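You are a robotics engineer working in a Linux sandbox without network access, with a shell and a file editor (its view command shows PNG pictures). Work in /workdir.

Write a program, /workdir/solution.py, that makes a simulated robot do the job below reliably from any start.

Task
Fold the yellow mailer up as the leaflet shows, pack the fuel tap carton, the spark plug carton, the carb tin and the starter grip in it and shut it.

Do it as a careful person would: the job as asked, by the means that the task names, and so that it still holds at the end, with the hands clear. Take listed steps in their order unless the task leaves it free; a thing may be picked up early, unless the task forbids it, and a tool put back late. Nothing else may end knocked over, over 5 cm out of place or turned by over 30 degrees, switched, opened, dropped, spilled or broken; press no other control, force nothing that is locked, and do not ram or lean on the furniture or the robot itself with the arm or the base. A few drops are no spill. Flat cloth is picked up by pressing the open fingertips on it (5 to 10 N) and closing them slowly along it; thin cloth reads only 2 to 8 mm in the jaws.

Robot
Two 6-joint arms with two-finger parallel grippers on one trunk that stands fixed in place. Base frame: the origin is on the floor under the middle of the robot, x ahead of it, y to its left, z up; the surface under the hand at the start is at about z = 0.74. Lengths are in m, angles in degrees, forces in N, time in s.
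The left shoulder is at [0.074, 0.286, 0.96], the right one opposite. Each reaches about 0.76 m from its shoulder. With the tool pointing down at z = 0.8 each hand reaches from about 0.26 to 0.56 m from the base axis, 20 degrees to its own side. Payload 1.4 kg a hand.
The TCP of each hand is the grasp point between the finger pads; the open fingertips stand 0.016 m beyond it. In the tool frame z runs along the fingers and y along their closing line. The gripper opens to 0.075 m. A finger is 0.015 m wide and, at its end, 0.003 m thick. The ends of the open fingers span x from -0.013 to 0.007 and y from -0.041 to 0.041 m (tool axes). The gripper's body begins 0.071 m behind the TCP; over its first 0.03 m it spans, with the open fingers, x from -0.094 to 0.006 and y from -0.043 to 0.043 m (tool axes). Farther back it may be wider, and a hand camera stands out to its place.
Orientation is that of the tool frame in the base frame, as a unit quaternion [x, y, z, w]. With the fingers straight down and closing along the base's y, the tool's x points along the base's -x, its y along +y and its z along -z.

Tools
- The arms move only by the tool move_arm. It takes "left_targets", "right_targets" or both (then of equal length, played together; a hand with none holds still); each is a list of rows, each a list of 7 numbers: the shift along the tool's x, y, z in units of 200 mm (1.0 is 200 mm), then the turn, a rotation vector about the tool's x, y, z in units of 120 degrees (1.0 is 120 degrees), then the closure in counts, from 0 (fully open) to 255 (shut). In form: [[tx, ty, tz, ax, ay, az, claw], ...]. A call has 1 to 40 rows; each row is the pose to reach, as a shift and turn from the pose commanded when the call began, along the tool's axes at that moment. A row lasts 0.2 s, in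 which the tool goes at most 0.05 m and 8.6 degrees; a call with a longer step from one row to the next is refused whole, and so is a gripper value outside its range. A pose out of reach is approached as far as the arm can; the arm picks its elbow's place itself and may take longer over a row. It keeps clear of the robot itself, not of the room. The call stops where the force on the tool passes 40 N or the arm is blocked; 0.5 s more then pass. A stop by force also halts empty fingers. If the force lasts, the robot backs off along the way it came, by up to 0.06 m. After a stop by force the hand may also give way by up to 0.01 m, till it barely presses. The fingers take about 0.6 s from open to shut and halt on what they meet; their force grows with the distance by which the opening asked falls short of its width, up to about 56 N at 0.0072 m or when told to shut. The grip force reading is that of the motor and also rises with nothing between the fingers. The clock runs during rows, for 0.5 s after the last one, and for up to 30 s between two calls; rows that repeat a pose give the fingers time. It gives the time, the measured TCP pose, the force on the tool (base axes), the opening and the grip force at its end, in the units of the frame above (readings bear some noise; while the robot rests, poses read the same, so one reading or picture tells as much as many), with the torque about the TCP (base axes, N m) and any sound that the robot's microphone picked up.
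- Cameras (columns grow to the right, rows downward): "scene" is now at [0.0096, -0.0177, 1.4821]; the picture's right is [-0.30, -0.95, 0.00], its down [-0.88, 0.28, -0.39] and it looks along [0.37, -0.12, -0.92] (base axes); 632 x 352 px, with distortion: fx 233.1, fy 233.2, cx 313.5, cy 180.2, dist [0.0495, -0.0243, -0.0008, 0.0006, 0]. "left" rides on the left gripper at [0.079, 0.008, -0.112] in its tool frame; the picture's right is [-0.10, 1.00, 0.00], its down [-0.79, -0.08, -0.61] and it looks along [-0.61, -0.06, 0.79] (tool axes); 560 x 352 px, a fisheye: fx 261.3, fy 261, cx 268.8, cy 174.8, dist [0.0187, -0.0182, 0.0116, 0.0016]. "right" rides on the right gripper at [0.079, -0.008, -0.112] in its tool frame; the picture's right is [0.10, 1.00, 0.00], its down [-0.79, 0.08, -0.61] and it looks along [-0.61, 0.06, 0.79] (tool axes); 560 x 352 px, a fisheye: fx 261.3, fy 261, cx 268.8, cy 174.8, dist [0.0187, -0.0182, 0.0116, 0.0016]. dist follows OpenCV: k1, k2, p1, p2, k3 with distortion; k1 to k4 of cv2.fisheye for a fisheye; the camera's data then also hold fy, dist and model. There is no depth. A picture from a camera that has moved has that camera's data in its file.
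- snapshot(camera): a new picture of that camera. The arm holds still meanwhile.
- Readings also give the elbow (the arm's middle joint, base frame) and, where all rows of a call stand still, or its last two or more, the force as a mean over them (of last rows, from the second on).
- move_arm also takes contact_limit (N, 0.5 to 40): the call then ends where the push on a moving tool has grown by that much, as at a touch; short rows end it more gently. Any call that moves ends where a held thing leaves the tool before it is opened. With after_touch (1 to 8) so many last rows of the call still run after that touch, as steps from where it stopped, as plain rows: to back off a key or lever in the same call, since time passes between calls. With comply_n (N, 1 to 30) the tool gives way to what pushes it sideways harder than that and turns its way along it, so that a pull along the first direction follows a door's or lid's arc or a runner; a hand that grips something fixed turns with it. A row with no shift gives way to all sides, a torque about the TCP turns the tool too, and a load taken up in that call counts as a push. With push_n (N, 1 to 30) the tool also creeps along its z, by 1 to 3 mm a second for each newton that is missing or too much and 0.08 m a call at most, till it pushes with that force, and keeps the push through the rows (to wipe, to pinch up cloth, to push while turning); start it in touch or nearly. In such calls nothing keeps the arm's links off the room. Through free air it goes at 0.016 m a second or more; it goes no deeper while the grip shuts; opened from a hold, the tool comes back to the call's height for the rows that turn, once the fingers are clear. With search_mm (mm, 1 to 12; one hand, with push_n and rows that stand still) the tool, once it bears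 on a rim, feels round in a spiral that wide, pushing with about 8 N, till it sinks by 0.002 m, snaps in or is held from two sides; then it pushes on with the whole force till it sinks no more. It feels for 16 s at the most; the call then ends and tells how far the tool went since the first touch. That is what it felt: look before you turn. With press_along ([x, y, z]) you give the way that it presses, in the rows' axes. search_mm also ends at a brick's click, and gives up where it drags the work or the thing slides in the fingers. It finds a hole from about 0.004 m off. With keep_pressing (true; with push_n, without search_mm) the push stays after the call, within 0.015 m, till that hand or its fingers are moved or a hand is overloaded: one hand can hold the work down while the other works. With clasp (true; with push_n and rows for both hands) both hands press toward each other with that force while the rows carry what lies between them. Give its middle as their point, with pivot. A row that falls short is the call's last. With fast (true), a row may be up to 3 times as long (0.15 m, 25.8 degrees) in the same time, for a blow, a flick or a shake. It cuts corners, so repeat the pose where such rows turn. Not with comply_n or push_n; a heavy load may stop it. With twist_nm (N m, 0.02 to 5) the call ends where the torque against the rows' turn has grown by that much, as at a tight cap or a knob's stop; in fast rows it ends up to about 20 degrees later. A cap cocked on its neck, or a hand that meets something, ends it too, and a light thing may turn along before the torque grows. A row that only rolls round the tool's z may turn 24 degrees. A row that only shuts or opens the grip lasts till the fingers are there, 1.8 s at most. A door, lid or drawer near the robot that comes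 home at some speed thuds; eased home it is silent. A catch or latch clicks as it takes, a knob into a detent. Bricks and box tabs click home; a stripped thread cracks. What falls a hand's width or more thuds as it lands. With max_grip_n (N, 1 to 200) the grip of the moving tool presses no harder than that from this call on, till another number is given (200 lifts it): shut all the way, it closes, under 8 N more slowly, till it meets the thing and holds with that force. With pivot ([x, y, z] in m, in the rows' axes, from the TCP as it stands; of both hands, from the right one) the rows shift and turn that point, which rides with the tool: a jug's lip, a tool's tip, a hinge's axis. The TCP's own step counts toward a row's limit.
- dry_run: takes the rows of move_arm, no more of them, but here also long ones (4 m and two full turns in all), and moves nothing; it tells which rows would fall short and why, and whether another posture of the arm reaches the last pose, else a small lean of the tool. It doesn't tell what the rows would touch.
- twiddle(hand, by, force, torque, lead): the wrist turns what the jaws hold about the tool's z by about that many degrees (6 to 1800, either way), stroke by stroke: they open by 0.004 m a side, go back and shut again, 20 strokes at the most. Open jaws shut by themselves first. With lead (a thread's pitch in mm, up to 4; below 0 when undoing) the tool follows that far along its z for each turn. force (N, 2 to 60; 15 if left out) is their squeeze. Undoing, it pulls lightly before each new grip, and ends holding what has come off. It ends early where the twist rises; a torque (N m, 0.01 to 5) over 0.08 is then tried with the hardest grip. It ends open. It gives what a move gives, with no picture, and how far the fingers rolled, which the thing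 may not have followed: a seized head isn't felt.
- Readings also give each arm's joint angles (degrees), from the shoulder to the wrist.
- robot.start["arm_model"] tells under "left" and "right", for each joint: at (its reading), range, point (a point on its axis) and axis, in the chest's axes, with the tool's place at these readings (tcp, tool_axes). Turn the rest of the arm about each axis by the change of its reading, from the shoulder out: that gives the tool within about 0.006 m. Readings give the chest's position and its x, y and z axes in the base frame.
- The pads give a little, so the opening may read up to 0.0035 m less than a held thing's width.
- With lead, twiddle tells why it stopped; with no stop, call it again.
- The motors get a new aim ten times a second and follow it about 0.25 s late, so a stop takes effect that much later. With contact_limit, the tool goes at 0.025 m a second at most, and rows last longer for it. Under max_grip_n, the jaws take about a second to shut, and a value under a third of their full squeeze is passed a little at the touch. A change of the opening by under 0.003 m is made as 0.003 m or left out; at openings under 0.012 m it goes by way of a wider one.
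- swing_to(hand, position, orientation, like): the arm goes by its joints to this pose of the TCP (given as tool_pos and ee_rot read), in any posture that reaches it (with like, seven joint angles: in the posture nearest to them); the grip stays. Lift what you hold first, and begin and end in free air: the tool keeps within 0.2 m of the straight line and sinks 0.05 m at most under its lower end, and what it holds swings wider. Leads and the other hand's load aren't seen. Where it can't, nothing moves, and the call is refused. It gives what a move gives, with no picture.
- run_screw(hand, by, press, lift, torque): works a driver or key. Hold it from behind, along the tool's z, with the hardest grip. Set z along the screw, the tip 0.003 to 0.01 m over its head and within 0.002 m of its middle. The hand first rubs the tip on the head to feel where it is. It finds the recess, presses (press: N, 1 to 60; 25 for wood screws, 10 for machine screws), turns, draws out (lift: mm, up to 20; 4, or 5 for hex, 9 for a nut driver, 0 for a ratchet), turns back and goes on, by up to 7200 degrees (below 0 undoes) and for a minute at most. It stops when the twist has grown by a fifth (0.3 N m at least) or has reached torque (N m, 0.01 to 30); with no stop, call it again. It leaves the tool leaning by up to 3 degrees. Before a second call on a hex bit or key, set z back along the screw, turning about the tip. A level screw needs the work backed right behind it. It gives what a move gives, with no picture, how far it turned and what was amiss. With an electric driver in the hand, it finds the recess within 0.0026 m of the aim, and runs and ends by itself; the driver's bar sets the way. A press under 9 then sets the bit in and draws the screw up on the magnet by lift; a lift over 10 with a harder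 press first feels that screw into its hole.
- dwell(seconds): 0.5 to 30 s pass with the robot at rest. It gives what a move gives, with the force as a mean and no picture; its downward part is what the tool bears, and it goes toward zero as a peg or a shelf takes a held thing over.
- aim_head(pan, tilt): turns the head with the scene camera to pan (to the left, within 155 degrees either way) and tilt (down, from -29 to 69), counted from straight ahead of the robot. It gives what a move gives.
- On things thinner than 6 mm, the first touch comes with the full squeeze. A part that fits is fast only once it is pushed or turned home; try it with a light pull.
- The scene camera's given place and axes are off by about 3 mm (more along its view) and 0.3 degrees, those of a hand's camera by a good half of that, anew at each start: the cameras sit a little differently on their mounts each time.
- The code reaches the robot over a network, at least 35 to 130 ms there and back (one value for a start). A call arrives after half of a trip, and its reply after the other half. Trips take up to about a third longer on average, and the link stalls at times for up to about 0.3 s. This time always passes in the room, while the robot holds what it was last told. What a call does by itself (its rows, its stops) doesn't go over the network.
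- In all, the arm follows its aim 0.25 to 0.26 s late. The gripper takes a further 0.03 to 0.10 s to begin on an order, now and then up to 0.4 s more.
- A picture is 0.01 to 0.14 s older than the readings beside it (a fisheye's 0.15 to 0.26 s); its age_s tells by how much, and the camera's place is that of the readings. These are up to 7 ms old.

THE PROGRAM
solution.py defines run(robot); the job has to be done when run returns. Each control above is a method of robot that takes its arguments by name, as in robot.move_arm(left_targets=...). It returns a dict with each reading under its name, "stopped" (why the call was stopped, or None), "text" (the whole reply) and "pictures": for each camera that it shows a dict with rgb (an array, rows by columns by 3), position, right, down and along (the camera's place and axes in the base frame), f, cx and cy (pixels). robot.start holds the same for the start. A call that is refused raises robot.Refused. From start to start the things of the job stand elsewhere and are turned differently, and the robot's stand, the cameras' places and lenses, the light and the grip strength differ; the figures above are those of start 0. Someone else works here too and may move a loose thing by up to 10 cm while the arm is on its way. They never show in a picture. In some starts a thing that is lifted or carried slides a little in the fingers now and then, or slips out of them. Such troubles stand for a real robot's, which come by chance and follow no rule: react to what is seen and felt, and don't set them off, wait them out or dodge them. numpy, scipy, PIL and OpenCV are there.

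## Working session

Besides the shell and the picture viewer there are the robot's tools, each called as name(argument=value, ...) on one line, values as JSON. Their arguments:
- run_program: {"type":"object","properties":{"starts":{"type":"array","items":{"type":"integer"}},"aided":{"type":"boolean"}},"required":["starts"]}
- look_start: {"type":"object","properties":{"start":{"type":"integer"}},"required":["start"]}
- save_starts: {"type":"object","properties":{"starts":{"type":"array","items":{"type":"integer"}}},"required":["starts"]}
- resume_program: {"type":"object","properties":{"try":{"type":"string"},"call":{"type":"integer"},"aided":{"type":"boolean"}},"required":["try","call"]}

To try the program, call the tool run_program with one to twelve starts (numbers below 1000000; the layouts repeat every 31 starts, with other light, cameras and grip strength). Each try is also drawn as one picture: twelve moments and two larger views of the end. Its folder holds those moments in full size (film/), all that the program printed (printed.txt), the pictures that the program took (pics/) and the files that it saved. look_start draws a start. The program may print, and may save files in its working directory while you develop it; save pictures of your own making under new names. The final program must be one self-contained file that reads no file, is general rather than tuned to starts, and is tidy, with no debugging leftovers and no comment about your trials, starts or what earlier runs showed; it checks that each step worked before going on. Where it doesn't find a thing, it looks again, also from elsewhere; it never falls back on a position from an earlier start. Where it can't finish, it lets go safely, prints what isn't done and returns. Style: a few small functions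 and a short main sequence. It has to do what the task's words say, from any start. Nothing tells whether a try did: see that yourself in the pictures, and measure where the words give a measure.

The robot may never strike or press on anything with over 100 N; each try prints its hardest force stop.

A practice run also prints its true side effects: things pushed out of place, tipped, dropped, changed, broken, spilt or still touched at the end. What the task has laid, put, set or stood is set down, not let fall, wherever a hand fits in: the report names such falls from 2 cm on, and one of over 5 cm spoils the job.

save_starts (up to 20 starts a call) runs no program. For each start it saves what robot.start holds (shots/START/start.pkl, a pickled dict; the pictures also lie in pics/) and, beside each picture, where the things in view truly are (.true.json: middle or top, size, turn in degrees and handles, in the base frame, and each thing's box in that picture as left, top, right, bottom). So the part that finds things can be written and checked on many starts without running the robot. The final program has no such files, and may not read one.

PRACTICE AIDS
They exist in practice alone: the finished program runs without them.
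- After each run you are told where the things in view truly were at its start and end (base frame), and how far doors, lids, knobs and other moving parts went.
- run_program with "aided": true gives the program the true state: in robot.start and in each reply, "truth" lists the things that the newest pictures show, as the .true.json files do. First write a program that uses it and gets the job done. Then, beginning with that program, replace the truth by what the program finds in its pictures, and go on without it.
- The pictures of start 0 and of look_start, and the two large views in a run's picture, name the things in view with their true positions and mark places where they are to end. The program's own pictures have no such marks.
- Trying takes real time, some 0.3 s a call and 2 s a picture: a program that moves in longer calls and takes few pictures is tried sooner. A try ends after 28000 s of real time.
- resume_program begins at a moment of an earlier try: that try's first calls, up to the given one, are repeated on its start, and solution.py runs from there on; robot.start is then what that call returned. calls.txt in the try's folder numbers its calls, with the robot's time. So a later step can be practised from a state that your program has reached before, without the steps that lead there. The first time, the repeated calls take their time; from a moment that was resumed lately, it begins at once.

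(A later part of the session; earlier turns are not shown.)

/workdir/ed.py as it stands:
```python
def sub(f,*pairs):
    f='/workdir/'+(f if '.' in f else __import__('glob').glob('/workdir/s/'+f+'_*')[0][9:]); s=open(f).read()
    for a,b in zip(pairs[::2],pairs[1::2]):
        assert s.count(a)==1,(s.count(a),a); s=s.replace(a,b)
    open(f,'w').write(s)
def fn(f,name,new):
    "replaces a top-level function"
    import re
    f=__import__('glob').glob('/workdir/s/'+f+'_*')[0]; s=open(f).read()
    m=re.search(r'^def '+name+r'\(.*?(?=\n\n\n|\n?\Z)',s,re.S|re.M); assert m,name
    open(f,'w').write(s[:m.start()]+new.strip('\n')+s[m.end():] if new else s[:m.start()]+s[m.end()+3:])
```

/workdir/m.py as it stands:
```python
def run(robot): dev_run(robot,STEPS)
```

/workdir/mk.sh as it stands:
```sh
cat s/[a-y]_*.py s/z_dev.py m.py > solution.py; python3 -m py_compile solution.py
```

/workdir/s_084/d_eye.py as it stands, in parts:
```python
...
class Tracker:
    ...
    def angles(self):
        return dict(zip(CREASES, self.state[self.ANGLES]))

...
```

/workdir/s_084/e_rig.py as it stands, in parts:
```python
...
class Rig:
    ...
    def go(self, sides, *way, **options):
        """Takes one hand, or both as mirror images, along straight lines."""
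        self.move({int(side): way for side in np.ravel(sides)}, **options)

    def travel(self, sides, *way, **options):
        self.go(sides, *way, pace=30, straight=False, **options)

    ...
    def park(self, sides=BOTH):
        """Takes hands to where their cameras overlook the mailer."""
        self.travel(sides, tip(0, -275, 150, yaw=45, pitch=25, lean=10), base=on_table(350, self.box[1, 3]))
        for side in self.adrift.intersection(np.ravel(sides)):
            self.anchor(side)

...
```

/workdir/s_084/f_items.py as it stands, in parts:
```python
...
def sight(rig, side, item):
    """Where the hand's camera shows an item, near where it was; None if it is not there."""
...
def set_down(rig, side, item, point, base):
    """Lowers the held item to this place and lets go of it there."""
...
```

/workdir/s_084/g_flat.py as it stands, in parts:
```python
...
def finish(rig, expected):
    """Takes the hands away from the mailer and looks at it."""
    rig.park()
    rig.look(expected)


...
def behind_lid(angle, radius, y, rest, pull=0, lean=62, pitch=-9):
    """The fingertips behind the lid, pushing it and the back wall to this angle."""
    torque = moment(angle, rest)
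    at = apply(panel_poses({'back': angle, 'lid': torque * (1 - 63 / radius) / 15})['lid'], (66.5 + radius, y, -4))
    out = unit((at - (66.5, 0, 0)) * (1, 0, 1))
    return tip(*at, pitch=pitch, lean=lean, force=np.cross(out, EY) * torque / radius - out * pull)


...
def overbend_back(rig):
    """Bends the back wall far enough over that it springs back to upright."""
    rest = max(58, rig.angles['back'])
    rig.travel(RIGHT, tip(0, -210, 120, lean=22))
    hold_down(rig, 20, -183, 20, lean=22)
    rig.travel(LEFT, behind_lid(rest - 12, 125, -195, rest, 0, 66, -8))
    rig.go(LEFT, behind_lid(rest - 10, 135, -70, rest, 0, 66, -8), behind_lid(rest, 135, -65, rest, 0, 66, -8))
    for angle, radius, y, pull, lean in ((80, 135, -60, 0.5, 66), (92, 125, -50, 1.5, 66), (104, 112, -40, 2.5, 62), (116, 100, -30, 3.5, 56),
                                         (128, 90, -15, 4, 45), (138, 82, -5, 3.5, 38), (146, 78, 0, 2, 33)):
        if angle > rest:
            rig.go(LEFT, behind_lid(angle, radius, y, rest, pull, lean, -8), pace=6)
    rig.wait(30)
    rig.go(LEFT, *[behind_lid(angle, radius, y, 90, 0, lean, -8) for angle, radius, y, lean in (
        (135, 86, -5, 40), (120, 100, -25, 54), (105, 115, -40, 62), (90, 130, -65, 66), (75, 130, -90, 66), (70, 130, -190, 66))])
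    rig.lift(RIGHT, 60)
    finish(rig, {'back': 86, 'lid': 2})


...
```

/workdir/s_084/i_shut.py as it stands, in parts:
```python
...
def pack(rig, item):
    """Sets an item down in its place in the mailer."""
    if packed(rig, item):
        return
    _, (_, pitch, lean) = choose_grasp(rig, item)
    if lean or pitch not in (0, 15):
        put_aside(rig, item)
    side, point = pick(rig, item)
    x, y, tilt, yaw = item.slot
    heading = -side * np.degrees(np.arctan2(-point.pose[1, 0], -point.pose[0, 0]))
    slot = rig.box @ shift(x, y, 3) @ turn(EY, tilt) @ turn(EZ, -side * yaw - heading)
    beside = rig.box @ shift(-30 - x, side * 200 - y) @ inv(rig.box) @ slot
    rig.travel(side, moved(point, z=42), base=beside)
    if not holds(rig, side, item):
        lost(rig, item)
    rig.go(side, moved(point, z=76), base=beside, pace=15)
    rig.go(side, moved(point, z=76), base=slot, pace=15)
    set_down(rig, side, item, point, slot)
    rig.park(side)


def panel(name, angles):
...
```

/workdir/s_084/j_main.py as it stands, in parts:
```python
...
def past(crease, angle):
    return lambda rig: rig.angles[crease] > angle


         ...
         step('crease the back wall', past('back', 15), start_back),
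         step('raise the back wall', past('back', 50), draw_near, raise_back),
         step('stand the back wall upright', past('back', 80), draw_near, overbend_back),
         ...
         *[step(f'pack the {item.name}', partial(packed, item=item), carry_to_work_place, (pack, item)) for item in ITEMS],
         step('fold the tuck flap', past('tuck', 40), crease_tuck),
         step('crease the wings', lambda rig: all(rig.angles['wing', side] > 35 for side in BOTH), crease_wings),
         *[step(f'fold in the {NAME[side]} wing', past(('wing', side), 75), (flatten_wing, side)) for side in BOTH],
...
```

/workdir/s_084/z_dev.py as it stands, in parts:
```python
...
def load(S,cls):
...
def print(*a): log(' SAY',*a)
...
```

```bash
cd /workdir; cat > leaf.py <<'E'
import pickle,glob,sys,numpy as np
for d in sorted(sum([glob.glob(f'runs/{a}*') for a in sys.argv[1:]],[])):
    P=pickle.load(open(d+'/pics.pkl','rb')); L=[]
    for p in P:
        for t in p['truth']:
            if 'leaflet' in t['name']:
                v=(*np.round(np.array(t['centre'])*1000).astype(int).tolist(),t['yaw'],t.get('tilt'))
                if v not in L: L.append(v)
    print(d[5:],L)
E
python3 leaf.py 084 080; for d in runs/084_* runs/080_*; do echo $(basename $d) $(sed -n '/^== 3 /,/^== 5 /p' $d/log.txt | grep -oE 'L \[41 -70 86\] e \[[^]]*\]|back=[0-9/]*| L \[[0-9]* -6[0-9] [0-9]*\] e \[[^]]*\]|[0-9]* 0 [0-9]*\] e \[[^]]*\]' | tr '\n' ' '); done
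```

```text
080_start1 []
080_start10 []
080_start11 []
080_start12 [(776, -403, 873, -92.0, 0)]
080_start13 [(665, -185, 873, -107.0, 0)]
080_start15 [(792, -340, 873, -95.0, 0)]
080_start2 []
080_start3 [(738, -405, 873, -100.0, 0)]
080_start5 [(759, -238, 873, -90.0, 0)]
080_start7 [(657, -399, 873, -90.0, 0)]
080_start8 [(672, -392, 873, -90.0, 0)]
080_start9 [(691, -403, 873, -98.0, 0)]
084_start0 [(649, -421, 873, -93.0, 0)]
084_start10 [(769, -359, 873, -92.0, 0)]
084_start11 [(756, -360, 873, -82.0, 0)]
084_start14 [(716, -354, 873, -89.0, 0)]
084_start16 [(640, -513, 873, -92.0, 0)]
084_start17 [(671, -429, 873, -88.0, 0)]
084_start18 [(754, -343, 873, -101.0, 0)]
084_start19 [(767, -318, 873, -106.0, 0)]
084_start2 [(693, -466, 873, -100.0, 0)]
084_start20 []
084_start4 [(643, -416, 873, -94.0, 0)]
084_start6 [(704, -315, 873, -97.0, 0)]
084_start0 L [41 -70 86] e [16 -8 -6] L [41 -70 86] e [16 -8 -6] L [25 -62 93] e [22 -11 -12] back=61/61 L [137 -65 117] e [1 -2 -4] L [86 -60 135] e [-3 0 -4] 4 0 49] e [1 -17 -1] back=87/88
084_start10 L [41 -70 86] e [19 -5 -3] L [41 -70 86] e [19 -5 -3] L [22 -65 89] e [28 -10 -6] back=61/61 L [136 -65 117] e [0 -1 -4] L [86 -60 135] e [-3 0 -4] 4 0 49] e [1 -15 -1] back=88/88
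084_start11 L [41 -70 86] e [28 -8 -3] L [41 -70 86] e [28 -8 -3] L [16 -62 89] e [39 -10 -3] back=55/55 L [143 -65 113] e [1 -2 -4] L [84 -60 135] e [-4 -1 -4] 4 0 49] e [5 -15 0] back=87/88
084_start14 L [41 -70 86] e [23 -8 -4] L [41 -70 86] e [23 -8 -4] L [18 -62 90] e [31 -9 -7] back=58/59 L [142 -65 114] e [1 -1 -2] L [84 -60 135] e [-5 0 -2] 4 0 49] e [6 -13 0] back=86/87
084_start16 L [41 -70 86] e [12 -5 -6] L [41 -70 86] e [12 -5 -6] L [28 -65 92] e [21 -7 -10] back=60/59 L [139 -65 116] e [0 -1 -3] L [85 -60 135] e [-4 -1 -4] 4 0 49] e [4 -14 1] back=86/88
084_start17 L [41 -70 86] e [27 -5 -3] L [41 -70 86] e [27 -5 -3] L [16 -65 89] e [42 -6 -4] back=49/51 L [41 -70 86] e [23 -4 -4] L [41 -70 86] e [23 -4 -4] L [17 -66 90] e [34 -6 -5] back=52/55 L [143 -65 113] e [-1 -1 -3] L [84 -60 135] e [-5 0 -4] 4 0 49] e [2 -15 -2] back=85/87
084_start18 L [41 -70 86] e [17 -7 -3] L [41 -70 86] e [17 -7 -3] L [23 -63 89] e [23 -12 -6] back=60/60 L [139 -65 116] e [-3 -2 -7] L [85 -60 135] e [-3 0 -4] 4 0 49] e [4 -15 1] back=88/88
084_start19 L [41 -70 86] e [15 -6 -5] L [41 -70 86] e [15 -6 -6] L [25 -64 92] e [22 -7 -9] back=61/61 L [136 -65 117] e [1 -2 -5] L [86 -60 135] e [-2 1 -4] 4 0 49] e [5 -15 0] back=85/87
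084_start2 L [41 -70 86] e [16 -7 -3] L [41 -70 86] e [15 -7 -4] L [26 -63 90] e [22 -8 -6] back=61/60 L [137 -65 117] e [1 -2 -3] L [86 -60 135] e [-4 -1 -3] 4 0 49] e [5 -14 -1] back=86/87
084_start20 L [41 -70 86] e [25 -6 -3] L [41 -70 86] e [25 -6 -3] L [16 -64 89] e [37 -9 -3] back=56/56 L [143 -65 113] e [1 -2 -4] L [84 -60 135] e [-4 0 -3] 4 0 49] e [6 -12 0] back=86/87
084_start4 L [41 -70 86] e [26 -7 -6] L [41 -70 86] e [26 -7 -6] L [16 -63 92] e [37 -11 -9] back=57/56 L [143 -65 113] e [1 -1 -4] L [84 -60 135] e [-3 0 -5] 4 0 49] e [6 -12 -2] back=86/86
084_start6 L [41 -70 86] e [18 -5 -1] L [41 -70 86] e [18 -5 -1] L [23 -65 87] e [26 -8 -2] back=59/59 L [140 -65 115] e [0 -1 -3] L [85 -60 135] e [-4 0 -5] 4 0 49] e [4 -14 0] back=86/87
080_start1 L [41 -70 86] e [15 -6 -4] L [41 -70 86] e [15 -6 -5] L [26 -64 91] e [23 -7 -8] back=60/59 L [140 -65 115] e [0 -1 -2] L [85 -60 135] e [-4 -1 -3] 4 0 49] e [2 -16 0] back=87/88
080_start10 L [41 -70 86] e [15 -6 -5] L [41 -70 86] e [15 -6 -5] L [25 -64 91] e [22 -6 -8] back=60/60 L [138 -65 116] e [0 -1 -5] L [85 -60 135] e [-4 1 -4] 4 0 49] e [5 -13 0] back=86/87
080_start11 back=23/23 back=22/23 back=22/23
080_start12 L [41 -70 86] e [19 -5 -5] L [41 -70 86] e [19 -5 -5] L [21 -65 91] e [27 -10 -9] back=60/59 L [139 -65 116] e [1 -2 -4] L [85 -60 135] e [-4 0 -4] 4 0 49] e [-2 -20 -2] back=88/88
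080_start13 L [41 -70 86] e [28 -4 -4] L [41 -70 86] e [28 -4 -4] L [16 -66 90] e [39 -4 -4] back=54/53 L [143 -65 113] e [0 -1 -4] L [84 -60 135] e [-4 -1 -4] 4 0 49] e [2 -12 -1] back=88/88
080_start15 L [41 -70 86] e [18 -7 -5] L [41 -70 86] e [18 -7 -5] L [23 -63 91] e [25 -7 -8] back=60/59 L [140 -65 115] e [1 -2 -3] L [85 -60 135] e [-4 -1 -4] 4 0 49] e [5 -13 -1] back=86/87
080_start2 L [41 -70 86] e [17 -5 -4] L [41 -70 86] e [16 -5 -4] L [24 -65 90] e [24 -7 -7] back=61/60 L [137 -65 117] e [1 -1 -3] L [86 -60 135] e [-5 0 -4] 4 0 49] e [3 -16 0] back=87/88
080_start3 L [41 -70 86] e [20 -6 -5] L [41 -70 86] e [19 -6 -5] L [21 -64 91] e [27 -10 -8] back=60/59 L [139 -65 116] e [0 -3 -4] L [85 -60 135] e [-3 -2 -4] 4 0 49] e [5 -14 0] back=86/87
080_start5 L [41 -70 86] e [12 -7 -3] L [41 -70 86] e [11 -7 -3] L [30 -63 90] e [18 -10 -7] back=61/61 L [137 -65 117] e [1 -1 -4] L [86 -60 135] e [-4 0 -2] 4 0 49] e [4 -15 -2] back=86/87
080_start7 L [41 -70 86] e [22 -7 -2] L [41 -70 86] e [21 -7 -3] L [19 -63 89] e [29 -11 -4] back=59/59 L [142 -65 114] e [2 -2 -4] L [84 -60 135] e [-3 1 -3] 4 0 49] e [-2 -20 -2] back=88/88
080_start8 L [41 -70 86] e [23 -9 -4] L [41 -70 86] e [22 -9 -4] L [18 -61 91] e [31 -11 -8] back=60/60 L [138 -65 116] e [2 -4 -4] L [85 -60 135] e [-3 0 -3] 4 0 49] e [1 -19 -1] back=88/89
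080_start9 L [41 -70 86] e [15 -8 -5] L [41 -70 86] e [15 -8 -5] L [25 -62 91] e [22 -11 -10] back=61/61 L [136 -65 117] e [1 -2 -3] L [86 -60 135] e [-2 -1 -4] 4 0 49] e [0 -21 -1] back=89/88
```

```bash
cd /workdir; for d in runs/084_* runs/080_*; do echo $(basename $d) $(grep -E '^ spot|^== (1|14) |SAY' $d/log.txt | awk '/^==/{printf "|| "; next} /SAY/{printf "SAY "; next} {gsub(/[\[\]]/,""); k=$3; if(k=="fuel"||k=="carb"){f=$4;x=$5;y=$6} else {f=$4;x=$5;y=$6}; if(k in X){d=sqrt((x-X[k])^2+(y-Y[k])^2); if(d>12 && (y<0?-y:y)<430 || f<0.45) printf "%s(%d,f%s) ",k,d,f}; X[k]=x;Y[k]=y}'); done; grep -E '^ spot|SAY|thud' runs/084_start20/log.txt | head -30
```

```text
084_start0 || || spark(187,f0.47) SAY
084_start10 || || fuel(58,f0.62) start(115,f0.77) SAY
084_start11 spark(12,f0.81) || || start(61,f0.83)
084_start14 || || fuel(70,f0.75)
084_start16 || || carb(101,f0.70)
084_start17 || || start(193,f0.78) SAY start(52,f0.87)
084_start18 spark(14,f0.82) || || fuel(62,f0.59)
084_start19 || ||
084_start2 spark(16,f0.82) || ||
084_start20 spark(20,f0.69) SAY || ||
084_start4 || ||
084_start6 || || spark(32,f0.78) SAY
080_start1 SAY || ||
080_start10 SAY ||
080_start11 spark(12,f0.82) || SAY SAY SAY
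080_start12 || ||
080_start13 start(90,f0.71) start(12,f0.86) || ||
080_start15 || ||
080_start2 ||
080_start3 || || fuel(60,f0.81) fuel(50,f0.74) SAY
080_start5 || ||
080_start7 || ||
080_start8 || ||
080_start9 || ||
 spot 54 fuel  0.59 [420 -412 138] err[-4 -1 3]
 spot 54 carb  0.41 [546 -283 0] err[-1 -3 -48]
 spot 54 start 0.61 [579 200 -66] err[2 1 -4]
 spot 54 spark 0.67 [304 288 96] err[0 2 0]
 spot 58 spark 0.82 [304 286 96] err[-4 2 0]
 spot 92 spark 0.69 [312 305 108] err[-1 0 2]
 SAY the spark plug carton slipped out of the fingers
 spot 102 spark 0.83 [311 303 105] err[-3 2 -1]
 spot 114 spark 0.83 [336 454 180] err[-3 0 0]
 spot 117 carb  0.88 [554 -284 0] err[-5 5 -48]
 spot 129 carb  0.88 [334 -455 0] err[-3 2 -48]
 spot 132 start 0.56 [586 199 -63] err[-3 -5 -1]
 spot 144 start 0.86 [449 454 0] err[0 -3 0]
 spot 465 fuel  0.83 [426 -416 135] err[5 0 0]
 spot 482 carb  0.89 [334 -455 0] err[-3 2 -48]
 spot 499 start 0.86 [448 454 0] err[0 -3 0]
 spot 516 spark 0.83 [336 454 180] err[-2 -1 0]
```

```bash
cd /workdir; python3 - <<'E'
from ed import *
sub('j',"past('back', 50), draw_near","past('back', 45), draw_near","past('tuck', 40)","past('tuck', 28)","rig.angles['wing', side] > 35","rig.angles['wing', side] > 22")
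sub('g','''    rest = max(58, rig.angles['back'])
''','''    now, rest = rig.angles['back'], max(58, rig.angles['back'])
''','''    rig.travel(LEFT, behind_lid(rest - 12, 125, -195, rest, 0, 66, -8))
    rig.go(LEFT, behind_lid(rest - 10, 135, -70, rest, 0, 66, -8), behind''','''    rig.travel(LEFT, behind_lid(now - 12, 125, -195, rest, 0, 66, -8))
    rig.go(LEFT, behind_lid(now - 10, 135, -70, rest, 0, 66, -8), behind''')
sub('h','''    set_down(rig, side, item, point, slot)
    rig.park(side)
''','''    set_down(rig, side, item, point, slot)
    sight(rig, side, item)
    finish(rig, {})
''')
E
sh mk.sh
```

```text
Traceback (most recent call last):
  File "<stdin>", line 8, in <module>
  File "/workdir/ed.py", line 4, in sub
    assert s.count(a)==1,(s.count(a),a); s=s.replace(a,b)
           ^^^^^^^^^^^^^
AssertionError: (0, '    set_down(rig, side, item, point, slot)\n    rig.park(side)\n')
```

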